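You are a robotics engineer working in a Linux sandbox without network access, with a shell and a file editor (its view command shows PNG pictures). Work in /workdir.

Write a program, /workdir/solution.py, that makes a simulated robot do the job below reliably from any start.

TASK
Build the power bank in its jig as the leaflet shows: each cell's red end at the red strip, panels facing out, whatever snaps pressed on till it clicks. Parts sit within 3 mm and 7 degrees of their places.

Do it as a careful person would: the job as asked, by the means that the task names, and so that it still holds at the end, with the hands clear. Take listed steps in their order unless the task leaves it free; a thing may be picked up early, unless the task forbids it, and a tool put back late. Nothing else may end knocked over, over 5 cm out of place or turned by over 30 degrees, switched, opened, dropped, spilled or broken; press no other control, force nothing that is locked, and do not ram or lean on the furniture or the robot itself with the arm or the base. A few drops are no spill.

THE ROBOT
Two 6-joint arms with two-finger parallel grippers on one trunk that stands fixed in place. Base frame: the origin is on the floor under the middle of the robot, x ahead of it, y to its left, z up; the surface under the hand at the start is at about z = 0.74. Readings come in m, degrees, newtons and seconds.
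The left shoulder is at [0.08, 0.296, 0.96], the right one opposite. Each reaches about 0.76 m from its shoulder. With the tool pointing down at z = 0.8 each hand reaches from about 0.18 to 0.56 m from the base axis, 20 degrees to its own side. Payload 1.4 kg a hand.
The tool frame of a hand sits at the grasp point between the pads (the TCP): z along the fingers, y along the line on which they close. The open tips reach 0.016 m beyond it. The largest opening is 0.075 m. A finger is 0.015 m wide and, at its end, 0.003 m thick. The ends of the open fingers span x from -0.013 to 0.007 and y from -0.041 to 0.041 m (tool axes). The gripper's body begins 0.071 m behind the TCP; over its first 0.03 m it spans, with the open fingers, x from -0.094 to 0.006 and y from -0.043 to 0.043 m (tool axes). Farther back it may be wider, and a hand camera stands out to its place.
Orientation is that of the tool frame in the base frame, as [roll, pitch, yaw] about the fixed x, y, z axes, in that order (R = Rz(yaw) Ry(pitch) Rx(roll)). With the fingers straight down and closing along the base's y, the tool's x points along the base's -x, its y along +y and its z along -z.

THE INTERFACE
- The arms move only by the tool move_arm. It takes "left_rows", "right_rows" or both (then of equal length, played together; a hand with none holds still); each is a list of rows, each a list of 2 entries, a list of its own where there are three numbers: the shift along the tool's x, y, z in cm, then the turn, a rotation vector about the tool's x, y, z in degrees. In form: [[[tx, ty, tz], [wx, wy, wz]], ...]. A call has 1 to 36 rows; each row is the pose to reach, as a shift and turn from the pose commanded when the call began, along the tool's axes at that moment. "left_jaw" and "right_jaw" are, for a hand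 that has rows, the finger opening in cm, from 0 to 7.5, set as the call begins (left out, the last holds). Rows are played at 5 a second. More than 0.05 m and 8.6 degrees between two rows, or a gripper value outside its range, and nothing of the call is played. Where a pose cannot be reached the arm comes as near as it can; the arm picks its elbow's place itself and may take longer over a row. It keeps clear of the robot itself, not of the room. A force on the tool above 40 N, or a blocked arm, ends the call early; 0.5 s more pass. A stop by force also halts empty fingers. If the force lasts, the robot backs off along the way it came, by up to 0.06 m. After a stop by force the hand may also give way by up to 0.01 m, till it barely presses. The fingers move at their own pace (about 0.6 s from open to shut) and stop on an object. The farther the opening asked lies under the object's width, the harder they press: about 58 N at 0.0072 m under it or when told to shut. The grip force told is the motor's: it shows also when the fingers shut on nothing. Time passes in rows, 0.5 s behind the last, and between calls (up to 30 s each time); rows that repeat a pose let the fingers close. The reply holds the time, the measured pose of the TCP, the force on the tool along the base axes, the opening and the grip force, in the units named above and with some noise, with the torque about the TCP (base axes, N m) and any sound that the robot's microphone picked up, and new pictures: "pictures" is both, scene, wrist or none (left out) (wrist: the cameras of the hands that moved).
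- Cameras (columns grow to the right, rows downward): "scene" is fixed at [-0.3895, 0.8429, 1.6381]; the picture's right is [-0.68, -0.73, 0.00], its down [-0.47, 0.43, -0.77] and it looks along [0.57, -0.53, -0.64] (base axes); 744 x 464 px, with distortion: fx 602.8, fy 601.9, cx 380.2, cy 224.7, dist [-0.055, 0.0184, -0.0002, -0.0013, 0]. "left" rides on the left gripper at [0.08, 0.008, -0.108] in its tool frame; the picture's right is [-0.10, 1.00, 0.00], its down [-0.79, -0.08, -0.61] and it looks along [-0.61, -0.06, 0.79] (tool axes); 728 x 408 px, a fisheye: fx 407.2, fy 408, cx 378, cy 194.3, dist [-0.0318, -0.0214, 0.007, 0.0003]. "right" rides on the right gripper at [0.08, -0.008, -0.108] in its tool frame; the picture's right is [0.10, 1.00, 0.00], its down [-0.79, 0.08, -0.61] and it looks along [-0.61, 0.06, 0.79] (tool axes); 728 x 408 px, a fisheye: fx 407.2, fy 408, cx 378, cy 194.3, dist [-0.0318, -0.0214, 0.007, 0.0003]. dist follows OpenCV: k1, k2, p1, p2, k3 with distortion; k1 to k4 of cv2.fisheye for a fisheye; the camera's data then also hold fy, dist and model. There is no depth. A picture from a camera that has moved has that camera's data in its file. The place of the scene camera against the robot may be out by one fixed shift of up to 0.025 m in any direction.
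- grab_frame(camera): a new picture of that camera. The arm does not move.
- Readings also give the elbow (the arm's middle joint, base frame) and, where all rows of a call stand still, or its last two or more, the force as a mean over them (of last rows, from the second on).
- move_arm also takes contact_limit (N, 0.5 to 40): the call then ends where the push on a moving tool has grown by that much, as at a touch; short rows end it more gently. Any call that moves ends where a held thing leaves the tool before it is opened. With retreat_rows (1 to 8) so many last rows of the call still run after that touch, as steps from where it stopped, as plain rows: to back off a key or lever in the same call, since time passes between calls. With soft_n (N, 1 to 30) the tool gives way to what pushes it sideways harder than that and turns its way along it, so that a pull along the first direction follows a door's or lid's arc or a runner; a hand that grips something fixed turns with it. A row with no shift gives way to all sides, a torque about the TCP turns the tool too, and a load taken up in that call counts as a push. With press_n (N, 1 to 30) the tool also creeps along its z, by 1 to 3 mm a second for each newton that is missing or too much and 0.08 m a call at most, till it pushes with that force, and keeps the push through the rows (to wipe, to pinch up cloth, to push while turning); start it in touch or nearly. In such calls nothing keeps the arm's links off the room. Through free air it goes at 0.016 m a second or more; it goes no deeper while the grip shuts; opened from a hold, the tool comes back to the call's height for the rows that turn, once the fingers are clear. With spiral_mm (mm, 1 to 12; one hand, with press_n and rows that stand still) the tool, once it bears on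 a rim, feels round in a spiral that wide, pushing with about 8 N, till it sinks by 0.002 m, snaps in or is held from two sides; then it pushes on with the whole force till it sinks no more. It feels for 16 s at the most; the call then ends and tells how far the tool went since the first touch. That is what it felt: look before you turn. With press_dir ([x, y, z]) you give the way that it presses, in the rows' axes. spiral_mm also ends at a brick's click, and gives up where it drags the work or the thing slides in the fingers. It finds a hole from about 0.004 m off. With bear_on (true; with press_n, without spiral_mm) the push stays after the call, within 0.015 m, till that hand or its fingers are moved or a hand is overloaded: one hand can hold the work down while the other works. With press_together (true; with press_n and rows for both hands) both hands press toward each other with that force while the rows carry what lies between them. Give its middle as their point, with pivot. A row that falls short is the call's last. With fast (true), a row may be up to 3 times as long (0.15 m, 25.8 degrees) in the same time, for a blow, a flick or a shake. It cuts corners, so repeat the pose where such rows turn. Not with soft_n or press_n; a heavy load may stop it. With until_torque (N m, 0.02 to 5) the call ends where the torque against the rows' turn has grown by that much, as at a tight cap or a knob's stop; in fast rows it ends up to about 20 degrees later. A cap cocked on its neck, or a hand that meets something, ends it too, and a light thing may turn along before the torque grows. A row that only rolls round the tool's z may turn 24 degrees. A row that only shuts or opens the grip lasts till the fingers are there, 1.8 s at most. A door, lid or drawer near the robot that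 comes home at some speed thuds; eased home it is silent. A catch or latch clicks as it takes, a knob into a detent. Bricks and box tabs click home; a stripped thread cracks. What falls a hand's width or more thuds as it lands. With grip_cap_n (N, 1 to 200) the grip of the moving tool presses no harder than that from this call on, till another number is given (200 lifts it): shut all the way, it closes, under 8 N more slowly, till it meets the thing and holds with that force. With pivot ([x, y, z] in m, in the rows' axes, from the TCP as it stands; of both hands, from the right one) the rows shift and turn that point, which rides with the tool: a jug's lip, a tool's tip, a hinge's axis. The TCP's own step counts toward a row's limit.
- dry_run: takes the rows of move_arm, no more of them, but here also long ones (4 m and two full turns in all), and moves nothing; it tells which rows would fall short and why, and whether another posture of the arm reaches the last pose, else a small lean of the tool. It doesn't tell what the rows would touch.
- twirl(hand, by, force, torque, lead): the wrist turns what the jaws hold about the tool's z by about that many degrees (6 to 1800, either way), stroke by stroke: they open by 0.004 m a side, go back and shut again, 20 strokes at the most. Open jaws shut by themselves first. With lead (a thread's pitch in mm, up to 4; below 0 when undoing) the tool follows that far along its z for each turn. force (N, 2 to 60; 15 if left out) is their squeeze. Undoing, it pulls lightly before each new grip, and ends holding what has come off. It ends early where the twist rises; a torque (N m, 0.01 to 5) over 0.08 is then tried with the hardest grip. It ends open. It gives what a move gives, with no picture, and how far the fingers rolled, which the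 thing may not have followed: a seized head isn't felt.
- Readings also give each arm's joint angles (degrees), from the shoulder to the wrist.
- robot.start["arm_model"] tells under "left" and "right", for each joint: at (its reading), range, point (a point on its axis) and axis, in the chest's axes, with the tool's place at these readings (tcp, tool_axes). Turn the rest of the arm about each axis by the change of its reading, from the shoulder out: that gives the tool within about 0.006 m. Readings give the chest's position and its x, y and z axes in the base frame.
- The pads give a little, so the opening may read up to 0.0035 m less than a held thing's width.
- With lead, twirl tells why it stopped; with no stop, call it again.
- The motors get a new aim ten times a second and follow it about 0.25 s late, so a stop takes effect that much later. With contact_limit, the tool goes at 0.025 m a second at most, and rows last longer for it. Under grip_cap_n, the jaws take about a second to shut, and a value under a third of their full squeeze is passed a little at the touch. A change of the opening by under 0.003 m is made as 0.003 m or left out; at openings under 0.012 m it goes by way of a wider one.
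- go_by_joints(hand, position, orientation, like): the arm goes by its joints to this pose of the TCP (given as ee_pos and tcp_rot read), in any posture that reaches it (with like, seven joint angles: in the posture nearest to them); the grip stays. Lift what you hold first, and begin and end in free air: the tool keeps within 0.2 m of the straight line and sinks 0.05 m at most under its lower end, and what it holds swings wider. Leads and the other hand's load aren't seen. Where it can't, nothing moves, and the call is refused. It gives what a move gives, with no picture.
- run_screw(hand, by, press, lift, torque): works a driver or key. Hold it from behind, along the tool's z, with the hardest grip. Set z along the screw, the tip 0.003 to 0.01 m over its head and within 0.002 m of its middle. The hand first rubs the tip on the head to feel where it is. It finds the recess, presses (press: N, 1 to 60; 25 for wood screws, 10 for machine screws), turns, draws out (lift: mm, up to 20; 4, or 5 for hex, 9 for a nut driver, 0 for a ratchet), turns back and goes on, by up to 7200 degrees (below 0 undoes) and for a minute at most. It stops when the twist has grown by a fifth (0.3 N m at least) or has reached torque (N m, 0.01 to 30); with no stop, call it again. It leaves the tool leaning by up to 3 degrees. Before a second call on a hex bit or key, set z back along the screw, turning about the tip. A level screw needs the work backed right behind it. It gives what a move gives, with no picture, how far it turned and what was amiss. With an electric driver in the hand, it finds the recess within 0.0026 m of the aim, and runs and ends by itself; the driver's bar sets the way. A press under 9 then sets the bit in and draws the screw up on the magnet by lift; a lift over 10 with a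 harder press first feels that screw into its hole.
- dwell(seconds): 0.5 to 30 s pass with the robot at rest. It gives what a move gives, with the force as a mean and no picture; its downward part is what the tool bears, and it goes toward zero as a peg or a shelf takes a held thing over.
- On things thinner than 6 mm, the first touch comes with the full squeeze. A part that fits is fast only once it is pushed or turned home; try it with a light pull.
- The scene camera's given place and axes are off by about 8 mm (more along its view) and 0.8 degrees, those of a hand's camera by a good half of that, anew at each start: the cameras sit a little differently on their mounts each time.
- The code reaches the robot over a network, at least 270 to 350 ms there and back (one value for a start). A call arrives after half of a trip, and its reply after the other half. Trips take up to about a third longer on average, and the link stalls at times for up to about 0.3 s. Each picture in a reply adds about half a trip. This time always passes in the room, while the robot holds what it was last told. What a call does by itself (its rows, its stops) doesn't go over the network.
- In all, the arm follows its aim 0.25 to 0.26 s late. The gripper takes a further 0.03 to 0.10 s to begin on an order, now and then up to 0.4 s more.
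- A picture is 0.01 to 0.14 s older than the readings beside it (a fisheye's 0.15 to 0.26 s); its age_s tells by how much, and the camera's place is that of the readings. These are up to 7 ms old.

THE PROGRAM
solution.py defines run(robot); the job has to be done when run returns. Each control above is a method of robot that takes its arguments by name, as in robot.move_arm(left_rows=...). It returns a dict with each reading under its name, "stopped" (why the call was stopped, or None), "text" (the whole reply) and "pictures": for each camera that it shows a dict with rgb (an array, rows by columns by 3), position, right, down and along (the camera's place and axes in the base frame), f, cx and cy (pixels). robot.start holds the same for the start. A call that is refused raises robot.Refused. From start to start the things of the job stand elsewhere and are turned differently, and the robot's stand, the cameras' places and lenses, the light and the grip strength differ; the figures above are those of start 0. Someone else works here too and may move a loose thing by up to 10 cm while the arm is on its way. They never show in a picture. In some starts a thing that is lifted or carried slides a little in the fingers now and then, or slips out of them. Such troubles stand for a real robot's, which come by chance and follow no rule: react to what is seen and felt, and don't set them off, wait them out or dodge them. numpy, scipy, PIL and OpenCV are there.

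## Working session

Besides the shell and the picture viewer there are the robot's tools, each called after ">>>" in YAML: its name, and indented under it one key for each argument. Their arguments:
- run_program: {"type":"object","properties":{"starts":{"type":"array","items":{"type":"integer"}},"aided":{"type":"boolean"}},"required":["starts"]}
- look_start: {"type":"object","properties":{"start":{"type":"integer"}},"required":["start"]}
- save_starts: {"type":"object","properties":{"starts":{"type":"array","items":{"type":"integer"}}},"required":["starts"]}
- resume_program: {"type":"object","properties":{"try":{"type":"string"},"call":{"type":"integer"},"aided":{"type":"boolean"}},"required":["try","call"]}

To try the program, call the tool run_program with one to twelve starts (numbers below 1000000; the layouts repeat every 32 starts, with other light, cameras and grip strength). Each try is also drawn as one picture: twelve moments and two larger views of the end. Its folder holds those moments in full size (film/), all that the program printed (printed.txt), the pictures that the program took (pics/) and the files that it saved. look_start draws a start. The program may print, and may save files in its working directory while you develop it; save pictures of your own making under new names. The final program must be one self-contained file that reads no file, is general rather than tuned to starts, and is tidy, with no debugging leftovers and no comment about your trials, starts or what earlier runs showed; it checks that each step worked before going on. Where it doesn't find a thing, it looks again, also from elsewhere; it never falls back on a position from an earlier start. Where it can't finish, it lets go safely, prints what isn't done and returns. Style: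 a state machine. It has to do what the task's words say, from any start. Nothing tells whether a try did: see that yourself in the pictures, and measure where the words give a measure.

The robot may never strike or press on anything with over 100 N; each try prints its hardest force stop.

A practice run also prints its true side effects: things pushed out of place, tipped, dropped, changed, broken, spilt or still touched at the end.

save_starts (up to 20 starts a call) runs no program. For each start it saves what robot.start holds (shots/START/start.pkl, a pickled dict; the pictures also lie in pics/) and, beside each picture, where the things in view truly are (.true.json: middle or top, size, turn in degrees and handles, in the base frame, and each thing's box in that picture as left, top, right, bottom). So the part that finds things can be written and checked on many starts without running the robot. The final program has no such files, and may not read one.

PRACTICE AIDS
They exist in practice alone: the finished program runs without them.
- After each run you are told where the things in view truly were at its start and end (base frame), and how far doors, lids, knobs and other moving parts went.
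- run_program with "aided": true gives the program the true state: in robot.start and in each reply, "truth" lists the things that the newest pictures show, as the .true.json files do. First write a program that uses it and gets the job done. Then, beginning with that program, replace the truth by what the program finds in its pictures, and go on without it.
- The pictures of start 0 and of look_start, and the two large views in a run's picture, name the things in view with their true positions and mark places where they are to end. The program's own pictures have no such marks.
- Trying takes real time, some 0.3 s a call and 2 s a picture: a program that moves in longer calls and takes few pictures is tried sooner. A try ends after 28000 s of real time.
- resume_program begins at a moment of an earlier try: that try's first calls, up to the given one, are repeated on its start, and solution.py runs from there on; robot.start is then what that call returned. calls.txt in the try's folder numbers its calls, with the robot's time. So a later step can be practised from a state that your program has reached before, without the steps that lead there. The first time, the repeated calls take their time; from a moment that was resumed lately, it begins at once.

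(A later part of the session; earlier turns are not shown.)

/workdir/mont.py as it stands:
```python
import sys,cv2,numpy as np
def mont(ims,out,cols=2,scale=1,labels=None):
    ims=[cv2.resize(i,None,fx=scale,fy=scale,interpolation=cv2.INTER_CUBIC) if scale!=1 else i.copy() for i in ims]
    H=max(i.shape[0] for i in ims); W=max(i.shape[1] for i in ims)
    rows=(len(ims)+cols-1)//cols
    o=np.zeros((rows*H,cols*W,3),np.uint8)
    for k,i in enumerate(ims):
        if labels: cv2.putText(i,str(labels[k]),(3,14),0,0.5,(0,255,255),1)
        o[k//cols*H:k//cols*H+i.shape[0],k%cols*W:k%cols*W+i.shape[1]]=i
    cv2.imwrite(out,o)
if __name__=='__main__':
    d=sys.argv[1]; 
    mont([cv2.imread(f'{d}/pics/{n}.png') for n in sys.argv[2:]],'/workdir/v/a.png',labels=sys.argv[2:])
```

```bash
cd /workdir; python3 tt.py 029_start{9,11} | cut -c1-330
```

```text
== 029_start9
[24] overview 519.9 39.7 740.0 trays 2 missing [] 42s
[26]red_str l c3.9 r30 p-6: 0.5,-4.6,10.2/9.6 ~6~1.1,-1.7,5.3/4.4 IN ~2~see0.70[-0.2 -0.1 0.6] done t=143
[61]black_s l c1.7 r20 p0: 0.3,5.1,10.0/11.6 ~5~-2.1,-1.1,6.0/6.7 IN ~2~see0.66[-0.1 -0.5 -0.6] done t=206
[90]cell l c0.8 r0 p7: 0.6,0.7,9.2 ~0.2,0.2,7.6/7.6 IN ~2~open t=249
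[113]cell l c0.8 r0 p7: 0.7,-1.1,16.1 ~6~-0.2,-0.3,6.6/6.6 IN ~2~open t=299
[138]cell l c1.0 r0 p7: 1.0,0.4,9.0 ~0.6,-1.5,5.3/5.3 IN open t=331
[156]cell l c1.0 r-1 p14: -0.3,-0.1,8.1 ~0.3,-0.9,5.9/5.9 IN open t=369
[177]cell l c1.2 r-6 p19: -0.0,-0.5,16.1 ~6~-1.3,-0.7,7.6/7.6 IN ~2~open t=424
[206]cell l c4.4 D r0 p9: [224]cell l c1.4 r0 p20: 0.6,1.9,15.2 ~-1.4,-2.5,7.0/7.0 IN ~2~open t=510
s SNAP cell s SNAP cell s SNAP cell s SNAP cell s SNAP cell s SNAP cell [298]circuit r c0.8 r0 p-14: 1.2,1.7,2.7/2.8 ~2.4,-0.2,-0.9/-1.0 IN see0.59[-0.7 -0.6 0.8] done t=645
[321]display r c0.9 r0 p23: -0.2,0.4,0.1/0.2 s SNAP done t=688
[341]lamp_pa l c1.0 r-10 p21: -0.2,-0.7,8.8/9.0 ~2~-0.3,-2.5,0.3/-0.7 IN see0.81[-0.1 -1.8 1.9] done t=748
[371]port_pa r c0.6 r0 p14: -0.3,0.4,6.7/7.0 ~1.2,-0.4,0.8/0.6 IN see0.51[1.3 -0.3 -0.0] done t=793
[393]bar r c1.6 r0 p28: -1.0,5.1,4.0/4.3 ~19~-0.9,0.6,0.6/0.7 IN open t=871
[431]bar r c3.3 r0 p35: -1.5,5.1,3.7/3.1 ~10~0.9,-1.7,2.5/2.3 IN open t=933
s SNAP bar [478] !! stopped in row 10 (right hand): the arm was blocked (hand on something outside); the commanded pose is now the measured one
[478] ** HALTED stopped in row 10 (right hand): the arm was blocked (hand on something outside); the commanded pose is now the measured one
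nosnap(r,p31) [479] ** tap -> check setbacks 1.0 true 522 59 770 y-92 t0 
see0.00[0.0 0.0 0.0] see0.47[3.0 -8.3 -9.4] open t=989
[493] !! heard: pop
[494] !! stopped in row 9 (left hand): the arm was blocked (hand on something outside); the commanded pose is now the measured one
[494] ** HALTED stopped in row 9 (left hand): the arm was blocked (hand on something outside); the commanded pose is now the measured one
nosnap(l,p15) [495] ** tap -> check setbacks 2.0 true 518 61 776 y-91 t10 
see0.03[0.0 0.0 0.0] see0.05[0.0 0.0 0.0] [501] ** check -> plan setbacks 3.0 true 519 61 770 y-91 t0 
[501] ** plan -> draw_near setbacks 3.0 true 519 61 770 y-91 t0 
[503] ** draw_near -> search setbacks 4.0
[568] ** search -> plan setbacks 4.0
[568] ** plan -> search setbacks 5.0
[635] ** search -> plan setbacks 5.0
[635] ** plan -> search setbacks 6.0
[701] ** search -> plan setbacks 6.0
[701] ** plan -> give_up setbacks 7.0
[701] ** give_up -> finish setbacks 7.0
== 029_start11
[24] overview 469.7 90.0 740.0 trays 2 missing [] 41s
[26]red_str l c1.5 r-15 p0: 1.3,-4.3,9.4/9.1 ~11~-3.2,1.6,4.8/4.9 IN ~2~see0.74[0.1 -0.5 0.0] done t=149
[66]black_s l c0.8 r-5 p0: 0.9,3.7,7.0/7.6 ~13~0.3,-1.5,2.0/3.4 IN see0.66[0.2 -0.7 0.1] done t=233
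[103]cell l c0.8 r0 p-1: 0.5,1.4,9.8 ~-0.9,-0.3,6.8/6.8 IN ~2~open t=286
[130] ** inspect -> search setbacks 1.0
[132] ** search -> plan setbacks 1.0
[134]cell l c0.7 r0 p-1: -1.2,0.2,10.5 ~-1.8,-1.8,6.8/6.8 IN ~2~open t=347
[159]cell l c0.8 r0 p6: -0.0,-0.2,9.8 ~-0.4,-1.1,6.5/6.5 IN ~2~open t=388
[182]cell l c1.3 r-10 p-4: [189] !! stopped in row 8 (left hand): the held thing left the tool; the commanded pose is now the measured one
[189] ** HALTED stopped in row 8 (left hand): the held thing left the tool; the commanded pose is now the measured one
[190] ** recover -> search setbacks 2.0
[194] ** search -> plan setbacks 2.0
[196]cell l c1.2 r-10 p-4: 0.5,0.5,9.6 ~0.2,-0.8,6.0/6.0 IN open t=460
[219]cell l c0.8 r-1 p6: -0.3,0.8,8.9 ~-1.2,-1.0,5.0/5.0 IN open t=501
[244]cell r c2.1 r-6 p27: [252] !! stopped in row 9 (right hand): the held thing left the tool; the commanded pose is now the measured one
[252] ** HALTED stopped in row 9 (right hand): the held thing left the tool; the commanded pose is now the measured one
[253] ** recover -> search setbacks 2.0
[258] ** search -> plan setbacks 2.0
[261]cell r c1.6 r-5 p20: 0.1,-0.9,7.1 ~0.0,-2.0,5.2/5.2 IN open t=598
s SNAP cell s SNAP cell s SNAP cell s SNAP cell s SNAP cell s SNAP cell [327]circuit r c0.6 r0 p14: 1.6,0.9,3.9/4.0 ~6~1.3,2.6,0.2/-0.0 IN see0.53[0.0 0.9 -0.1] done t=742
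[354]display r c0.8 r0 p15: -0.2,-0.8,0.2/0.4 s SNAP done t=794
[375]lamp_pa l c0.8 r-5 p21: -0.5,-0.1,1.6/1.1 ~-1.9,-0.0,1.3/0.9 IN see0.78[-1.7 -1.7 2.1] done t=850
[401]port_pa r c0.6 r0 p14: 1.0,-1.6,5.1 ~1.6,-2.9,0.5/0.4 IN see0.39[2.1 -3.5 3.4] see0.36[0.0 0.0 0.0] [427] ** check -> plan setbacks 1.0 true 471 -14 762 y-90 t6 
[433] ** inspect -> plan setbacks 2.0 true 471 -14 762 y-90 t6 
[433] ** plan -> draw_near setbacks 2.0 true 471 -14 762 y-90 t6 
[436] ** draw_near -> plan setbacks 2.5 true 471 -14 762 y-90 t6 
[439]port_pa r c0.6 r0 p14: -0.9,-0.4,17.8/18.3 ~20~0.1,2.3,15.4/15.6 OUT | -0.2,1.4,15.3/15.9 ~20~-0.1,3.5,14.7/15.3 OUT | -0.1,-0.9,14.9/15.0 ~20~-0.3,4.0,14.7/15.3 OUT [524] ** insert -> put_aside setbacks 5.5 true 489 -11 770 y-90 t9 
[524] ** put_aside -> bring setbacks 5.5 true 489 -11 770 y-90 t9 
0.4,0.1,14.7/14.9 ~20~0.7,4.3,15.8/16.0 OUT [551] ** insert -> give_up setbacks 6.5 true 488 -11 770 y-90 t10 
[556] ** give_up -> finish setbacks 6.5 true 342 0 752 y-70 t0 
```

```bash
cd /workdir && ls -l --time-style=full-iso runs/029_start{4,31}/film.png; python3 tt.py 029_start{4,8,14,15,16} | cut -c1-250
```

```text
-rw-r--r-- 1 agent agent 1506982 1970-01-01 00:00:00.000000000 +0000 runs/029_start31/film.png
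-rw-r--r-- 1 agent agent 1544666 1970-01-01 00:00:00.000000000 +0000 runs/029_start4/film.png
== 029_start4
[24] overview 418.8 39.3 740.0 trays 2 missing [] 40s
[26]red_str l c0.5 r0 p0: -0.7,-3.6,9.8/9.5 ~13~-2.0,0.7,4.7/5.6 IN ~2~see0.62[0.1 -0.3 0.7] done t=144
[64]black_s l c0.5 r0 p0: 1.1,2.8,7.9/8.5 ~4~1.8,-0.6,3.7/3.3 IN see0.59[0.6 -0.6 -0.1] done t=207
[89]cell l c0.8 r0 p-1: 0.5,0.6,9.1 ~-1.2,-0.3,5.0/5.0 IN open t=245
[108]cell l c0.7 r1 p-1: 0.5,0.5,9.9 ~-1.5,0.0,5.6/5.6 IN open t=282
[130]cell l c0.8 r-4 p-4: -0.8,0.6,9.1 ~-1.4,0.4,6.1/6.1 IN ~2~open t=326
[154]cell l c1.1 r0 p-8: 0.2,0.4,9.5 ~-0.7,0.7,6.9/6.9 IN ~2~open t=370
[178]cell l c3.9 D r-1 p-4: [185] ** take -> plan setbacks 1.0 true 383 323 758 y91 t22 
[187]cell l c4.0 D r-1 p-7: [201]cell l c0.7 r0 p-1: 0.2,-0.4,8.1 ~-0.9,-0.2,4.6/4.6 IN open t=459
[219]cell l c5.0 D r0 p25: [226] ** take -> plan setbacks 1.0 true 383 322 758 y90 t22 
[228]cell l c5.9 D r1 p-24: [235] ** take -> plan setbacks 2.0 true 383 321 758 y90 t22 
[237]cell l c6.8 D r-9 p1: [252]cell r c0.9 r5 p5: 0.8,0.2,10.2 ~1.9,-0.6,6.0/6.0 IN ~2~open t=584
s SNAP cell s SNAP cell s SNAP cell s SNAP cell s SNAP cell s SNAP cell [319]circuit r c0.3 r0 p0: 2.3,-0.5,4.0/4.1 ~8~-1.2,0.4,0.1/-0.4 IN see0.46[-0.0 0.8 0.2] done t=722
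[348]display r c1.6 r0 p-7: -0.3,-0.1,3.3/3.2 nosnap(r,p-8) open t=771
s SNAP display [381]lamp_pa l c1.0 r-10 p21: -0.2,0.8,9.8/9.9 ~2~-0.4,-0.8,4.2/3.4 IN ~2~see0.82[-0.7 -1.7 1.5] done t=839
[406]port_pa r c0.2 r0 p0: -1.3,0.5,9.2/9.5 ~3~1.7,-1.4,2.1/2.3 IN see0.46[0.3 -1.7 2.0] done t=891
[431]bar r c0.1 r0 p7: -1.7,3.8,4.3/3.8 ~2~2.4,2.0,0.9/1.4 IN open t=931
[451]bar r c0.4 r0 p14: -0.9,2.6,2.9/3.4 ~2~2.9,1.8,1.0/0.8 IN open t=990
s SNAP bar s SNAP bar [489]lid l c1.4 r20 p7: m? m? -1.1,0.2,11.4/9.4 ~3~-0.8,-0.2,1.1/1.8 IN s SNAP done t=1078
[518]button r c1.3 r0 p21: 4.6,0.1,4.8 ~9~-0.9,-2.0,1.5/1.5 IN open t=1141
s SNAP button 
== 029_start8
[24] overview 420.2 90.0 740.0 trays 2 missing ['display'] 42s
[26]red_str l c0.7 r5 p-7: -0.5,-3.1,9.6/10.0 ~5~-2.5,-0.6,5.8/5.7 IN ~2~see0.56[0.7 0.2 3.2] done t=131
[55]black_s l c0.6 r-5 p0: -0.3,4.3,8.2/9.4 ~11~0.2,-2.3,1.7/3.3 IN see0.62[0.1 0.5 0.1] done t=194
[89]cell l c0.8 r0 p-2: -0.3,0.8,7.9 ~-0.9,-0.1,5.2/5.2 IN open t=237
[108]cell l c0.7 r0 p-1: [115] !! stopped in row 1 (left hand): the held thing left the tool; the commanded pose is now the measured one
[115] ** HALTED stopped in row 1 (left hand): the held thing left the tool; the commanded pose is now the measured one
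[116] ** recover -> search setbacks 2.0
[120] ** search -> plan setbacks 2.0
[122]cell l c0.7 r0 p-1: [128] !! stopped in row 7 (left hand): the held thing left the tool; the commanded pose is now the measured one
[128] ** HALTED stopped in row 7 (left hand): the held thing left the tool; the commanded pose is now the measured one
[129] ** recover -> search setbacks 4.0
[133] ** search -> plan setbacks 4.0
[135]cell l c0.7 r0 p-1: 0.3,1.5,8.8 ~-1.0,-0.4,5.4/5.4 IN open t=314
[152]cell l c0.8 r1 p0: 0.5,0.3,8.8 ~-0.4,0.3,7.4/7.4 IN ~2~open t=354
[174]cell l c0.7 r0 p-1: 0.4,-0.5,7.6 ~0.3,-0.7,5.4/5.4 IN open t=394
[198]cell l c1.5 r-16 p-1: 0.1,-0.0,8.7 ~-1.8,-1.5,5.1/5.1 IN open t=431
[217]cell l c3.8 D r0 p-7: [231]cell l c0.8 r0 p-1: 0.6,-0.0,9.6 ~-1.1,-0.4,5.8/5.8 IN open t=498
s SNAP cell s SNAP cell s SNAP cell s SNAP cell s SNAP cell s SNAP cell [295]circuit r c0.3 r0 p0: 0.4,0.5,-0.5/-0.2 ~-0.9,0.3,-0.8/-0.7 IN see0.46[-0.0 1.0 0.5] done t=626
[318] ** plan -> search setbacks 1.0 true 422 11 758 y-90 t0 
[332] ** search -> plan setbacks 1.0 true 422 11 758 y-90 t0 
[334]display r c0.5 r0 p8: -0.4,-0.4,0.3 s SNAP done t=757
[355]lamp_pa l c0.8 r-5 p21: -0.5,0.0,4.9/5.3 ~2~0.0,-1.0,1.2/0.4 IN see0.78[-1.2 -2.0 2.3] done t=805
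[376] ** plan -> draw_near setbacks 0.0 true 493 -116 760 y-89 t0 
[379] ** draw_near -> search setbacks 1.0
[381] ** search -> plan setbacks 1.0
[383]port_pa r c0.3 r0 p7: -0.1,-0.1,8.7/8.9 ~2~1.4,1.1,2.3/1.9 IN see0.48[0.2 -2.3 3.3] done t=864
[411]bar r c0.8 r-5 p21: 0.9,2.9,3.2/2.9 ~18~4.7,1.5,0.4/1.1 IN open t=959
[453]bar r c1.8 r-16 p20: -1.5,5.1,4.5/3.5 ~7~-1.6,1.7,0.2/2.0 IN open t=1012
s SNAP bar s SNAP bar [500]lid l c0.1 r5 p0: m? m? -0.9,0.2,1.3/0.7 ~-0.3,-0.6,0.6/0.7 IN s SNAP done t=1112
[528]button l c0.7 r0 p-7: 3.4,1.7,3.9 ~5~1.4,-3.4,1.2/1.2 IN open t=1166
s SNAP button 
== 029_start14
[25] overview 417.4 40.0 740.0 trays 2 missing ['display'] 42s
[27]red_str l c0.6 r-5 p0: 1.2,-2.5,9.5/10.0 ~7~-2.7,-2.1,4.1/4.3 IN see0.60[-0.3 0.2 0.5] done t=137
[60]black_s l c0.5 r0 p0: 0.5,3.4,8.6/9.4 ~6~2.1,-1.1,3.4/3.4 IN see0.32[0.0 0.0 0.0] see0.57[0.7 0.2 -0.1] done t=193
[90]cell l c0.8 r1 p-1: 0.2,1.1,9.3 ~-1.9,-0.5,5.4/5.4 IN open t=233
[108]cell l c0.7 r0 p-2: 0.2,0.5,9.1 ~-1.4,-0.6,6.6/6.6 IN ~2~open t=275
[130]cell l c0.7 r1 p-2: -0.3,0.1,7.9 ~-1.9,0.2,4.3/4.3 IN open t=310
[149]cell l c0.8 r1 p-9: 0.5,0.9,9.5 ~-0.3,-0.6,4.4/4.4 IN open t=344
[168]cell l c3.8 D r1 p7: [185]cell l c0.7 r0 p-2: -0.3,0.0,8.6 ~-2.1,-0.6,4.5/4.5 IN open t=419
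[203]cell l c4.9 D r-5 p-28: [216]cell l c0.8 r0 p-1: 1.1,0.2,8.5 ~-0.7,0.8,4.4/4.4 IN open t=478
s SNAP cell s SNAP cell s SNAP cell s SNAP cell s SNAP cell s SNAP cell [277]circuit r c0.3 r0 p0: 1.9,1.6,3.6/4.1 ~8~-1.9,1.0,-1.1/-1.3 IN see0.42[-0.0 0.8 -0.2] done t=621
[305] ** plan -> search setbacks 1.0 true 422 -40 758 y-90 t0 
[327] ** search -> plan setbacks 1.0 true 422 -40 758 y-90 t0 
[329]display r c2.1 r0 p28: -0.1,0.5,0.3/0.6 s SNAP done t=780
[354]lamp_pa l c1.4 r-15 p20: 0.6,0.7,10.7/11.2 ~3~0.1,-2.2,1.0/1.3 IN see0.80[0.5 -2.4 2.3] see0.76[-0.5 -1.7 1.7] done t=838
[383]port_pa r c0.2 r0 p0: -0.5,0.4,9.2/9.4 ~2~1.4,1.4,0.9/0.5 IN see0.49[2.1 -1.4 3.1] done t=884
[411]bar r c0.2 r0 p7: 0.1,2.0,3.3/3.2 ~2~3.2,1.4,0.8/1.2 IN open t=955
[436]bar r c0.5 r0 p14: -0.4,3.3,3.0/2.8 ~4~2.8,2.6,0.8/0.2 IN open t=1007
s SNAP bar s SNAP bar [476]lid l c1.1 r15 p7: m? m? -1.2,1.8,1.4/-0.1 ~-1.2,0.7,0.4/-0.0 IN s SNAP done t=1095
[507]button l c0.6 r0 p0: 2.8,-0.6,0.6 ~2.8,-1.0,0.3/0.3 IN s done t=1167
== 029_start15
[24] overview 470.1 40.3 740.0 trays 2 missing [] 41s
[26]red_str l c1.3 r15 p7: 0.1,-3.9,10.9/11.1 ~9~-3.3,-1.4,3.3/3.2 IN see0.71[0.2 0.0 0.2] done t=131
[62]black_s l c0.6 r5 p0: 0.6,3.6,9.7/10.8 ~7~-0.4,-1.8,3.1/3.9 IN see0.64[0.2 -0.5 0.3] done t=181
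[91]cell l c0.8 r0 p-1: 0.8,0.5,10.1 ~0.1,-0.4,6.3/6.3 IN ~2~open t=223
[113]cell l c0.7 r-1 p6: -2.1,-0.7,8.6 ~-2.0,0.2,5.1/5.1 IN open t=259
[136]cell l c0.8 r5 p8: 2.3,0.3,8.4 ~0.5,0.1,4.3/4.3 IN open t=294
[158]cell l c0.8 r-1 p6: 0.4,1.8,10.3 ~-1.5,-1.0,5.2/5.2 IN open t=333
[181]cell l c1.4 r5 p8: -0.4,-0.5,6.0 ~-1.0,-1.0,2.5/2.5 IN open t=374
[204]cell l c3.9 D r0 p7: [220]cell l c0.8 r0 p6: 0.6,-0.1,8.5 ~0.3,0.2,5.6/5.6 IN open t=448
s SNAP cell s SNAP cell s SNAP cell s SNAP cell s SNAP cell s SNAP cell [291]circuit r c0.3 r0 p0: 2.3,-1.3,4.7/4.3 ~2~-0.2,0.8,0.7/0.3 IN see0.44[-0.3 1.1 0.5] done t=573
[312]display r c8.6 D r0 p38: [331]display r c0.5 r0 p8: -0.1,-0.5,1.0/0.9 s SNAP done t=662
[351]lamp_pa l c3.0 r-20 p26: -0.2,1.2,11.7/12.1 ~3~1.5,-2.1,2.4/2.4 IN see0.81[0.3 -1.6 1.3] done t=725
[382]port_pa r c0.3 r0 p0: -0.2,-0.4,3.5/3.9 ~-0.7,-0.5,-0.1/-0.0 IN see0.53[0.4 -1.5 2.6] done t=768
[405]bar r c0.5 r0 p14: -1.6,5.1,3.9/3.2 ~4~1.4,1.9,1.3/1.4 IN open t=816
[431]bar r c1.1 r5 p21: -1.8,4.8,2.6/1.8 ~7~-0.1,0.6,-0.6/-0.0 IN open t=879
s SNAP bar s SNAP bar [476]lid l c1.7 r20 p13: m? m? -0.2,-0.9,3.3/1.0 ~-0.7,-1.0,1.9/1.1 IN s SNAP done t=962
[504]button l c0.6 r0 p0: 4.8,0.7,4.7 ~6~-0.5,-0.1,2.1/2.1 IN open t=1018
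s SNAP button 
== 029_start16
[24] overview 418.6 -9.8 740.0 trays 2 missing [] 37s
[26]red_str l c0.6 r-5 p7: 1.2,-2.4,9.2/9.3 ~7~-2.6,0.5,2.2/2.1 IN see0.71[-0.0 -0.1 0.7] done t=132
[57]black_s l c1.5 r0 p0: 1.3,3.9,6.9/7.7 ~6~2.2,-0.4,3.0/3.0 IN see0.00[0.0 0.0 0.0] see0.71[-0.8 0.2 0.3] done t=194
[85]cell l c0.8 r0 p-1: -0.7,-0.6,8.5 ~-1.1,-0.3,5.7/5.7 IN open t=233
[106]cell l c0.7 r-1 p8: 0.5,-1.0,7.4 ~0.6,-0.3,6.0/6.0 IN open t=267
[125]cell l c0.7 r-1 p-1: -0.5,0.7,8.5 ~-1.6,1.3,5.2/5.2 IN open t=300
[143]cell l c0.9 r0 p7: 1.2,0.5,9.1 ~0.3,-1.8,5.5/5.5 IN open t=338
[163]cell l c1.3 r6 p6: 0.2,-0.6,8.9 ~-1.9,-0.9,5.2/5.2 IN open t=370
[181]cell l c3.8 D r0 p-7: [195]cell r c0.8 r0 p-2: -0.2,0.4,9.5 ~1.3,-0.5,5.2/5.2 IN open t=439
s SNAP cell s SNAP cell s SNAP cell s SNAP cell s SNAP cell s SNAP cell [258]circuit r c0.3 r0 p0: 3.0,0.2,4.4 ~7~-1.8,-2.7,1.0/1.0 IN see0.45[0.1 -0.5 0.2] done t=571
[286]display r c8.0 D r10 p-22: [304]display r c0.5 r0 p8: -0.3,0.4,1.4/1.5 s SNAP done t=663
[327]lamp_pa r c0.7 r0 p21: -0.9,0.1,8.5/8.6 ~-0.0,0.2,3.8/3.7 IN ~2~see0.82[-0.4 -0.7 1.3] done t=706
[352]port_pa r c0.3 r0 p0: -0.2,0.1,5.1/5.3 ~1.3,0.8,2.8/3.1 IN see0.45[0.1 -1.6 2.4] done t=748
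[378]bar r c0.0 r0 p0: -1.8,4.5,4.5/4.9 ~2~2.4,2.4,1.4/1.5 IN open t=794
[402]bar r c0.1 r0 p7: -1.9,3.9,3.2/3.0 ~6~1.9,0.8,0.6/1.0 IN open t=851
s SNAP bar s SNAP bar [450]lid r c3.0 r-25 p19: [460] ** take -> put_aside setbacks 0.5 true 615 -50 794 y-80 t0 
[460] ** put_aside -> put_down setbacks 0.5 true 615 -50 794 y-80 t0 
[469]lid l c0.1 r0 p7: m? m? -1.1,0.3,2.2/0.5 ~-0.9,-0.3,0.7/1.3 IN s SNAP done t=986
[494]button r c0.7 r0 p-7: 4.0,-1.0,5.0 ~7~0.3,-1.8,1.9/1.9 IN open t=1056
s SNAP button 
```

```bash
cd /workdir && python3 tt.py 029_start{18,19,25,30,31} | cut -c1-250
```

```text
== 029_start18
[25] overview 419.3 -10.2 740.0 trays 2 missing ['display'] 43s
[27]red_str l c0.6 r0 p7: 0.6,-1.6,4.9/6.0 ~-0.3,-2.0,2.6/3.2 IN see0.72[0.2 -0.2 0.9] done t=112
[48]black_s l c0.5 r0 p0: -0.7,1.5,6.9/7.1 ~2~0.5,0.9,3.4/2.0 IN see0.63[-1.3 -0.2 3.2] done t=155
[73]cell l c0.8 r0 p-1: -1.2,-0.5,8.9 ~-1.8,-0.3,6.2/6.2 IN ~2~open t=198
[95]cell l c1.0 r-4 p-8: 1.3,0.4,10.0 ~0.1,-0.3,6.2/6.2 IN ~2~open t=238
[119]cell r c3.1 r4 p-16: -1.0,0.8,8.9 ~1.5,-0.9,4.1/4.1 IN open t=296
[139]cell l c3.2 r0 p7: 0.4,0.6,8.9 ~-1.8,-0.9,5.6/5.6 IN open t=337
[158]cell l c3.9 D r1 p-4: [166] ** take -> plan setbacks 1.0 true 389 269 758 y83 t70 
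[168]cell l c4.3 D r0 p-22: [183]cell r c0.7 r0 p-2: -0.5,1.0,9.0 ~0.9,-0.1,4.5/4.5 IN open t=429
[203]cell l c5.0 D r-1 p24: [209] ** take -> plan setbacks 1.0 true 389 269 758 y83 t70 
[211]cell l c5.9 D r-1 p-25: [226]cell r c0.8 r0 p-2: -0.5,-0.9,7.9 ~0.7,-0.9,4.7/4.7 IN open t=526
s SNAP cell s SNAP cell s SNAP cell s SNAP cell s SNAP cell s SNAP cell [290]circuit r c0.3 r0 p0: 2.1,2.0,3.8/4.0 ~7~-1.7,-1.5,-1.7/-1.5 IN see0.40[0.1 -0.7 -0.2] done t=658
[316] ** plan -> search setbacks 1.0 true 420 -90 758 y-91 t0 
[332] ** search -> plan setbacks 1.0 true 420 -90 758 y-91 t0 
[334]display r c2.3 r0 p38: 0.2,-1.2,-0.5/-0.3 | -0.4,0.7,1.0/1.2 s SNAP done t=813
[371]lamp_pa r c0.7 r0 p21: -0.9,0.3,6.6/6.8 ~-0.5,-1.7,1.0/0.8 IN see0.80[-0.3 -1.2 0.8] done t=851
[393]port_pa r c0.3 r0 p0: -0.1,0.3,8.8/9.1 ~2~1.5,1.2,0.8/0.3 IN see0.40[2.0 -1.8 2.8] done t=890
[415]bar r c0.0 r0 p0: -2.4,3.8,4.6/3.6 ~2~1.3,2.4,1.2/0.8 IN open t=938
[436]bar r c0.1 r0 p7: 1.0,2.4,-0.5/-0.1 ~20~1.1,1.3,-0.6/-1.0 OUT | -1.8,4.4,2.4/2.7 ~4~1.5,0.9,0.3/-0.1 IN open t=1055
s SNAP bar s SNAP bar [508]lid r c1.0 r-10 p14: m? m? 0.0,-0.3,-0.4/0.5 ~0.0,-0.7,-0.3/-0.3 IN s SNAP done t=1151
[535]button r c0.6 r0 p0: 5.3,-1.8,3.5 ~7~-0.9,-3.0,1.2/1.2 IN open t=1216
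s SNAP button 
== 029_start19
[24] overview 419.9 -9.8 740.0 trays 2 missing [] 42s
[26]red_str l c0.9 r10 p7: -1.7,-4.2,9.0/9.1 ~7~-2.5,-1.5,2.7/3.2 IN see0.63[0.0 0.3 0.0] done t=130
[58]black_s l c0.5 r0 p0: 1.4,3.6,9.2/9.3 ~7~-1.4,0.5,3.0/3.4 IN see0.25[0.0 0.0 0.0] see0.66[-0.3 -0.3 0.4] done t=190
[89]cell l c0.8 r0 p-1: -0.1,-0.1,9.5 ~-1.6,-0.4,5.7/5.7 IN open t=228
[108]cell l c0.7 r0 p-1: 0.3,-0.4,9.5 ~-1.7,-1.2,5.0/5.0 IN open t=263
[127]cell l c0.7 r0 p-1: 0.2,0.3,8.0 ~-0.3,-1.4,4.5/4.5 IN open t=303
[148]cell l c0.7 r0 p0: 0.8,0.6,10.0 ~-0.7,-0.3,5.8/5.8 IN open t=342
[170]cell l c3.7 D r-1 p-1: [185]cell r c0.7 r0 p-2: -0.5,0.8,8.8 ~1.0,0.4,4.7/4.7 IN open t=421
[206]cell l c3.8 D r0 p-7: [221]cell r c0.8 r0 p-2: -0.7,-0.5,9.6 ~0.3,-0.4,4.7/4.7 IN open t=501
s SNAP cell s SNAP cell s SNAP cell s SNAP cell s SNAP cell s SNAP cell [285]circuit r c0.3 r0 p0: 1.8,1.3,2.9/3.2 ~9~-2.0,-2.5,-1.9/-1.8 IN see0.40[-0.0 -0.8 -0.4] done t=647
[316]display r c0.5 r0 p8: -0.1,-0.1,0.1/0.2 s SNAP done t=700
[337]lamp_pa r c0.7 r0 p21: -0.4,0.6,8.5/8.6 ~-0.6,-1.1,3.9/3.5 IN ~2~see0.74[-0.6 -2.0 2.4] done t=744
[361]port_pa r c0.3 r0 p0: -0.6,1.1,9.2/9.5 ~3~1.5,-1.4,3.1/3.1 IN see0.44[0.3 -1.7 1.9] done t=788
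[385]bar r c0.0 r0 p0: 0.6,2.5,1.7/1.9 ~20~0.9,0.3,2.4/1.8 OUT | -1.7,3.1,4.8/4.1 ~2~0.4,1.4,2.5/1.8 IN open t=892
[437]bar r c0.2 r-5 p7: m? -0.6,5.4,3.1/2.5 ~8~1.8,0.6,1.4/0.8 IN open t=964
s SNAP bar s SNAP bar [487]lid r c1.8 r-10 p28: m? m? -0.4,1.0,-0.1/0.6 ~0.3,1.2,-0.6/-0.0 IN s SNAP done t=1051
[518]button l c0.6 r0 p0: 4.2,0.8,3.8 ~5~1.2,-2.7,0.3/0.3 IN open t=1120
s SNAP button 
== 029_start25
[25] overview 417.8 -10.4 740.0 trays 2 missing ['display'] 43s
[27]red_str l c0.7 r0 p7: 0.6,-3.4,9.0/8.9 ~11~-3.6,1.6,3.5/3.5 IN see0.66[-0.1 0.1 -0.1] done t=139
[61]black_s l c0.5 r0 p0: 2.0,3.5,8.1/8.7 ~5~-3.0,-1.6,3.3/2.7 IN see0.52[0.0 0.3 -1.9] see0.61[-0.3 -0.1 -0.1] done t=208
[89]cell l c0.8 r0 p-1: 0.6,0.0,8.6 ~0.2,0.4,5.7/5.7 IN open t=247
[107]cell l c0.7 r-1 p-2: -0.6,0.1,9.4 ~-1.5,0.4,5.5/5.5 IN open t=282
[126]cell l c0.7 r-1 p-6: 0.3,0.5,9.9 ~-1.3,-1.4,4.5/4.5 IN open t=319
[145]cell l c0.8 r1 p-3: -0.1,-0.4,9.0 ~-1.5,-0.2,6.1/6.1 IN ~2~open t=362
[167]cell l c3.7 D r0 p0: [185]cell r c0.7 r0 p-2: -0.3,2.1,8.2 ~2.1,1.2,3.9/3.9 IN open t=444
[206]cell l c3.8 D r0 p-9: [220]cell r c0.8 r0 p-2: 0.5,0.2,9.5 ~1.8,-1.1,5.1/5.1 IN open t=524
s SNAP cell s SNAP cell s SNAP cell s SNAP cell s SNAP cell s SNAP cell [280]circuit r c0.3 r0 p0: 1.7,-0.0,3.7/3.8 ~7~-0.8,-3.1,-0.2/-0.2 IN see0.48[0.0 -0.8 -0.5] done t=655
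[305] ** plan -> search setbacks 1.0 true 420 -90 758 y-90 t0 
[321] ** search -> plan setbacks 1.0 true 420 -90 758 y-90 t0 
[323]display r c0.6 r0 p15: -0.6,-0.6,0.0/0.1 s SNAP done t=779
[347]lamp_pa r c0.7 r0 p21: 0.3,0.2,6.0/5.9 ~0.9,-0.0,2.7/2.5 IN see0.79[-0.1 0.4 -1.0] done t=816
[366]port_pa r c0.3 r0 p0: -0.7,0.7,9.1/9.2 ~2~1.8,0.5,1.9/1.4 IN see0.51[1.4 -0.5 -0.5] done t=858
[390]bar r c0.0 r0 p0: -1.9,4.5,3.9/4.4 ~2~2.6,2.3,1.4/1.1 IN open t=904
[410]bar r c0.1 r0 p7: -2.2,4.7,3.5 ~5~-0.6,1.0,0.9/2.1 IN open t=958
s SNAP bar s SNAP bar [450]lid r c1.6 r-20 p7: m? m? 0.1,-0.0,-0.4/0.5 ~0.5,-0.6,0.1/0.2 IN s SNAP done t=1029
[478]button r c0.7 r0 p0: 3.5,-1.0,3.6 ~11~-1.7,-3.0,0.9/0.9 IN open t=1110
s SNAP button 
== 029_start30
[24] overview 420.3 89.9 740.0 trays 2 missing [] 42s
[26]red_str l c0.5 r0 p0: -0.3,-4.7,9.0/8.8 ~6~1.3,-1.6,2.6/2.2 IN see0.65[0.0 0.6 0.7] done t=122
[53]black_s l c0.5 r0 p0: 0.5,4.0,8.2/8.6 ~6~3.2,-1.0,3.0/3.3 IN see0.47[0.0 -0.7 0.8] done t=174
[84]cell l c0.8 r0 p-2: 0.1,-0.4,8.9 ~-0.4,-0.7,5.7/5.7 IN open t=219
[103]cell l c0.7 r1 p-2: -1.4,0.8,7.8 ~-2.1,-0.6,4.0/4.0 IN open t=258
[125]cell l c0.7 r0 p-1: 0.3,0.4,8.7 ~0.1,-0.6,6.0/6.0 IN ~2~open t=301
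[151]cell l c0.7 r0 p-1: 0.2,-0.3,9.9 ~-1.2,-0.4,7.9/7.9 IN ~2~open t=345
[175]cell l c1.4 r1 p-15: 0.6,0.3,9.0 ~0.3,2.0,5.1/5.1 IN open t=385
[194]cell l c4.2 D r-1 p6: [208]cell l c0.8 r0 p-1: -0.3,0.3,9.2 ~-2.3,-0.3,5.9/5.9 IN open t=458
s SNAP cell s SNAP cell s SNAP cell s SNAP cell s SNAP cell s SNAP cell [275]circuit r c0.3 r0 p0: 0.6,0.8,3.0/3.1 ~6~0.6,0.9,-1.5/-1.8 IN see0.48[0.0 0.7 -0.6] done t=596
[306]display r c6.9 D r0 p0: [320]display r c4.5 D r0 p-30: [337]display l c0.0 r0 p0: -0.0,-0.6,1.7 s SNAP done t=726
[359]lamp_pa l c0.2 r-5 p7: 0.0,1.2,8.3/8.7 ~2~-0.4,-0.1,1.0/0.3 IN see0.79[-1.1 -1.5 2.1] done t=768
[383]port_pa r c0.3 r0 p0: -1.1,1.3,9.0/9.5 ~3~0.7,-1.0,1.3/1.6 IN see0.52[1.3 0.3 -0.2] done t=814
[405]bar r c0.6 r0 p14: -2.3,4.1,4.2/2.9 ~2~1.7,1.9,1.7/1.3 IN open t=854
[425]bar r c0.9 r0 p21: 0.6,5.3,3.3/2.2 ~8~1.4,-0.8,0.1/-0.4 IN open t=909
s SNAP bar s SNAP bar [471]lid l c0.7 r-15 p0: m? m? -1.4,0.7,1.7/-0.3 ~-0.7,0.2,0.5/-0.1 IN s SNAP done t=1003
[501]button r c2.0 r0 p28: 2.6,0.9,4.8 ~10~-0.7,0.1,0.6/0.6 IN open t=1085
s SNAP button 
== 029_start31
[24] overview 518.6 39.8 740.0 trays 2 missing ['display'] 43s
[26]red_str l c3.3 r20 p-20: 0.7,-3.8,10.1/9.6 ~5~-3.7,-0.3,3.7/3.2 IN see0.52[-1.2 0.2 5.7] see0.61[0.1 0.2 0.7] done t=137
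[56]black_s l c1.0 r10 p7: 0.1,5.8,10.2/10.6 ~6~1.4,-1.9,3.5/3.1 IN see0.68[1.1 -0.5 1.1] done t=188
[83]cell l c1.0 r0 p14: 0.3,-0.2,8.8 ~0.0,-0.5,6.1/6.1 IN ~2~open t=232
[108]cell l c1.2 r-1 p13: [114] !! stopped in row 8 (left hand): the held thing left the tool; the commanded pose is now the measured one
[114] ** HALTED stopped in row 8 (left hand): the held thing left the tool; the commanded pose is now the measured one
[115] ** recover -> search setbacks 2.0
[119] ** search -> plan setbacks 2.0
[121]cell l c1.2 r0 p13: 0.1,-0.0,7.9 ~1.1,-0.6,6.9/6.9 IN ~2~open t=297
[144]cell l c4.1 D r0 p-1: [162]cell l c1.1 r0 p13: -0.2,0.9,9.1 ~-1.3,-1.5,5.5/5.5 IN open t=380
[186]cell l c5.0 D r0 p14: [203]cell l c1.4 r0 p21: 1.2,-0.2,9.3 ~0.1,-0.5,6.3/6.3 IN ~2~open t=467
[225]cell l c4.8 D r6 p7: [242]cell l c1.4 r0 p20: 1.1,0.2,9.1 ~-1.2,-0.4,5.4/5.4 IN open t=546
[263]cell l c6.7 D r5 p41: [280]cell r c1.4 r0 p20: 0.4,-0.4,8.5 ~-1.0,-1.6,5.3/5.3 IN open t=628
s SNAP cell s SNAP cell s SNAP cell s SNAP cell s SNAP cell s SNAP cell [348]circuit r c0.7 r0 p14: 1.9,-0.2,4.0 ~3~-0.5,-2.4,-0.5/-0.4 IN see0.44[0.1 -0.7 0.1] done t=770
[370] ** plan -> search setbacks 1.0 true 520 -40 758 y-90 t0 
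[412] ** search -> plan setbacks 1.0 true 520 -40 758 y-90 t0 
[414]display r c9.2 D r0 p45: [433]display l c2.3 r0 p28: 0.3,0.6,0.3/0.6 s SNAP done t=1040
[456]lamp_pa l c2.0 r-15 p27: 0.3,0.6,9.1/9.4 ~2~0.1,0.1,1.2/0.6 IN see0.79[0.3 -2.5 2.5] see0.78[-0.7 -1.7 2.2] done t=1082
[481]port_pa r c0.6 r0 p14: -0.5,0.6,9.2/9.4 ~2~1.1,0.4,2.7/2.3 IN see0.45[0.4 -1.5 1.2] done t=1128
[503]bar r c1.5 r0 p28: -0.6,4.9,4.0/4.3 ~3~-0.1,1.1,0.6/2.2 IN open t=1171
[525]bar r c3.1 r0 p35: -0.8,4.4,3.8/3.0 ~7~-2.0,-1.5,-2.0/0.0 IN open t=1224
s SNAP bar s SNAP bar [570]lid l c3.7 r-25 p-19: [580] ** take -> put_aside setbacks 0.5 true 631 38 790 y-87 t1 
[580] ** put_aside -> put_down setbacks 0.5 true 631 38 790 y-87 t1 
[587]lid l c2.6 r0 p-7: m? m? 1.3,1.1,1.7/0.8 ~-0.6,1.8,1.0/0.1 IN s SNAP done t=1336
[614]button r c2.9 r0 p35: 4.9,1.3,4.8 ~7~-0.6,-2.9,2.3/2.3 IN open t=1428
s SNAP button 
```

```bash
cd /workdir && sed -n '/^\[43[1-9]\]/,/^\[504\]/p' runs/029_start9/trace.txt | grep -v "settle" | cut -c1-190 | head -90; grep -h -B12 "left the tool" runs/0*/trace.txt | grep -E "inspect|PLAN|left the tool" | awk '/inspect/{k=$3} /!!.*left the tool/{c[k]++} END{for(x in c) print x,c[x]}'; python3 show.py s=0.9 cols=3 029_start9:445,447,463,472,482,484
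```

```text
[431]     fit tray 0.63 n679 d -0.9 0.8 0.7 0.0 0.1 -0.2
[431]   reexamine 0.65 0.41 d -1.4 -0.6 0.1 -6.2 0.0 -0.2 
[431] inspect bar right c3.3 final r0 p35 at 36 0 15 open 26.0 true 575 -253 758 y-96 t0 (est 575.0 -252.4 758.3) 1s
[440]   grip 0.0 -> 10.8 F 56.2
[442]     fit part 0.32 n56 d -1.3 -0.1 0.7 -0.1 -0.2 -0.3
[442]    gauge d -1.3 -0.1 0.7 -0.1 -0.2 -0.3 true 571 -252 796 y-96 t0 (est 571.1 -251.8 795.9)
[444]     fit part 0.30 n66 d -0.6 -0.0 0.9 0.0 -0.4 -0.0
[444]     fit part 0.31 n65 d -0.4 -0.0 1.0 0.0 -0.5 -0.0
[444]    gauge d 0.0 0.0 -0.0 -0.0 -0.0 -0.0 
[444]     fit housing 0.33 n409 d -2.2 -0.6 -0.3 0.1 0.0 -0.1
[444]   measure True 3.7 -0.2 20.7 0.0 0.2 0.2 true 537 55 792 y-90 t1 (est 536.0 55.4 790.7)
[448]     fit part 0.46 n48 d -0.6 -0.0 0.9 0.0 -0.5 0.0
[448]     fit part 0.46 n48 d -0.4 0.0 1.0 0.0 -0.5 0.0
[448]    gauge d 0.7 0.1 0.2 0.1 -0.3 0.3 
[448]     fit housing 0.30 n350 d -2.2 -0.6 0.1 0.2 -0.0 -0.0
[448]   measure True 1.1 -1.2 4.1 -0.4 -0.2 0.4 true 536 58 775 y-90 t1 (est 535.0 58.2 774.4)
[449]   hop 0.0 4.0 -> -1.5 5.1 3.4 -0.1 ends 3.7 3.1 F [1.3, 0.6, 3.3]
[450]   rub -1.5 5.1 0.0 0.0 -> -1.2 5.1 3.9 -0.0 ends 3.9 3.9 F [9.8, 5.9, 1.6]
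[451]   rub 3.5 3.4 0.5 0.0 -> 1.3 5.4 3.8 0.3 ends 4.3 3.3 F [1.0, 1.0, 1.4]
[452]   rub -3.5 2.7 -0.5 -0.0 -> -2.1 3.5 2.5 -0.1 ends 2.3 2.8 F [-6.8, -2.9, 2.1]
[453]   rub 3.5 2.0 0.7 -0.2 -> 0.7 4.0 3.8 0.2 ends 4.2 3.4 F [6.2, 2.6, 3.2]
[454]   rub -3.5 1.4 -0.6 -0.1 -> -0.7 3.4 2.6 -0.2 ends 2.3 2.8 F [-11.6, -5.4, 1.6]
[455]   rub 3.5 0.7 0.9 -0.3 -> 1.6 0.9 3.1 0.2 ends 3.1 3.0 F [-6.0, -2.5, 1.8]
[456]   rub -3.5 0.1 -0.8 -0.2 -> -1.9 0.4 3.0 0.0 ends 2.7 3.3 F [3.0, 1.1, 2.9]
[457]   rub 3.5 -0.6 1.1 -0.3 -> 0.2 -0.1 3.8 0.4 ends 4.1 3.4 F [7.5, 4.5, 0.3]
[458]   rub -3.5 -1.2 -1.0 -0.2 -> -0.5 0.6 2.8 -0.4 ends 2.1 3.5 F [4.6, 2.6, 0.5]
[459]   rub 3.5 -1.9 1.3 -0.4 -> 0.9 -1.7 2.4 0.4 ends 2.5 2.3 F [-9.9, -4.8, 1.9]
[459]   rubbed True
[461]   grip 22.7 -> 22.7 F 0.0
[462] END release bar open t=933
[464]     fit housing 0.32 n362 d -0.7 -0.8 -0.5 -0.1 -0.2 -0.1
[468]    !! heard: snap
[468]   press True right p26
[469] END tap bar done t=947
[471]     fit housing 0.42 n302 d 1.9 1.0 -0.7 -0.2 -0.3 -0.4
[478]    !! stopped in row 10 (right hand): the arm was blocked (hand on something outside); the commanded pose is now the measured one
[478] ** HALTED stopped in row 10 (right hand): the arm was blocked (hand on something outside); the commanded pose is now the measured one
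[478]   press False right p31
[479] ** tap -> check setbacks 1.0 true 522 59 770 y-92 t0 (est 536.8 57.2 770.2)
[483]     fit housing 0.35 n346 d -0.1 -0.5 -0.5 -0.1 -0.4 -0.2
[483]   in_seat 0.00 0.74 d 0.0 0.0 0.0 0.0 0.0 0.0 true 522 59 770 y-92 t0 (est 536.5 57.4 769.6)
[486]     fit housing 0.42 n815 d -0.7 -0.8 -0.4 -0.1 0.1 0.0
[486]     fit housing 0.41 n814 d -0.6 -0.7 -0.4 -0.0 0.1 0.0
[486]   in_seat 0.47 0.83 d 3.0 -8.3 -9.4 4.1 -0.9 -2.2 true 522 59 770 y-92 t0 (est 527.8 54.8 760.4)
[486] END check bar open t=989
[488]     fit housing 0.49 n809 d -1.1 -0.2 0.1 -0.4 0.2 0.3
[493]    !! heard: pop
[494]    !! stopped in row 9 (left hand): the arm was blocked (hand on something outside); the commanded pose is now the measured one
[494] ** HALTED stopped in row 9 (left hand): the arm was blocked (hand on something outside); the commanded pose is now the measured one
[494]   press False left p15
[495] ** tap -> check setbacks 2.0 true 518 61 776 y-91 t10 (est 536.8 57.2 770.2)
[499]     fit housing 0.41 n550 d 0.1 0.8 -0.2 -0.2 0.2 -0.0
[499]   in_seat 0.03 0.79 d 0.0 0.0 0.0 0.0 0.0 0.0 true 519 61 770 y-91 t0 (est 537.6 57.0 770.0)
[501]     fit housing 0.42 n808 d 0.5 -0.2 0.5 0.0 -0.0 -0.3
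[501]     fit housing 0.42 n810 d 0.5 -0.2 0.5 0.0 -0.0 -0.3
[501]   in_seat 0.05 0.82 d 0.0 0.0 0.0 0.0 0.0 0.0 true 519 61 770 y-91 t0 (est 536.6 56.7 770.7)
[501] ** check -> plan setbacks 3.0 true 519 61 770 y-91 t0 (est 536.6 56.7 770.7)
[501] ** plan -> draw_near setbacks 3.0 true 519 61 770 y-91 t0 (est 527.7 54.8 760.4)
[503] ** draw_near -> search setbacks 4.0 
[505]     fit housing 0.41 n900 d -1.8 0.1 0.4 -0.2 -0.0 -0.1
[507]     fit housing 0.34 n814 d 0.3 -1.1 0.6 -0.3 -0.1 -0.2
[507]     fit tray 0.70 n900 d 0.0 -0.2 1.1 -0.0 -0.0 0.1
[509]     fit housing 0.46 n900 d 0.1 -0.9 -0.3 -0.2 -0.3 -0.4
[509]     fit tray 0.70 n900 d 3.3 -5.9 -0.4 -0.1 -0.1 -0.5
[511]     fit housing 0.46 n781 d -0.4 -1.5 -0.1 -0.3 0.2 -0.1
[514]     fit housing 0.45 n900 d -0.1 0.4 -0.2 -0.1 -0.0 -0.2
[514]     fit tray 0.70 n536 d -0.7 0.6 0.8 -0.1 0.1 0.0
[517]     fit housing 0.44 n739 d -0.2 -1.3 -0.3 0.0 0.4 0.1
[519]     fit housing 0.34 n743 d 1.1 -1.3 1.1 -0.4 -0.2 -0.1
[519]     fit tray 0.70 n900 d 0.6 -0.6 2.3 0.1 -0.2 0.0
[521]     fit housing 0.46 n740 d -0.2 -0.6 0.0 -0.3 -0.1 -0.2
[521]     fit tray 0.68 n900 d 2.6 -4.0 0.3 -0.2 -0.1 -0.5
[523]     fit housing 0.48 n598 d 2.6 1.8 -0.1 0.4 -0.1 -0.3
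[526]     fit housing 0.52 n588 d 0.6 -0.5 -0.1 -0.4 0.2 0.2
[526]     fit tray 0.66 n445 d 0.9 0.1 -0.2 0.2 0.0 0.1
[528]     fit housing 0.47 n641 d -0.9 0.7 0.4 0.2 0.0 -0.2
[528]     fit tray 0.57 n900 d 0.1 0.4 0.4 0.2 0.1 -0.0
[539]     fit tray 0.68 n900 d 1.6 -1.6 0.4 -0.1 0.1 -0.4
[544]     fit tray 0.79 n554 d -0.3 0.7 0.8 -0.3 -0.2 -0.1
[546]     fit tray 0.69 n900 d 0.8 -0.0 1.1 -0.0 -0.0 -0.2
[555]     fit tray 0.67 n900 d 2.0 -3.9 0.3 -0.1 -0.1 -0.5
[568] ** search -> plan setbacks 4.0 
[568] ** plan -> search setbacks 5.0 
[571]     fit housing 0.41 n900 d -0.6 -0.3 -0.0 -0.1 0.0 -0.1
[573]     fit housing 0.35 n865 d 0.3 -1.0 0.7 -0.3 -0.1 -0.2
[573]     fit tray 0.70 n900 d -0.3 -0.5 1.3 -0.0 -0.1 0.0
[575]     fit housing 0.45 n900 d -0.5 -0.4 -0.8 -0.2 -0.3 -0.3
[575]     fit tray 0.69 n900 d 1.1 -3.3 -0.1 -0.0 -0.1 -0.0
[577]     fit housing 0.46 n848 d -0.4 -1.5 -0.2 -0.3 0.2 -0.1
[580]     fit housing 0.45 n900 d -0.1 0.1 -0.1 -0.1 -0.0 -0.2
cell 12
```

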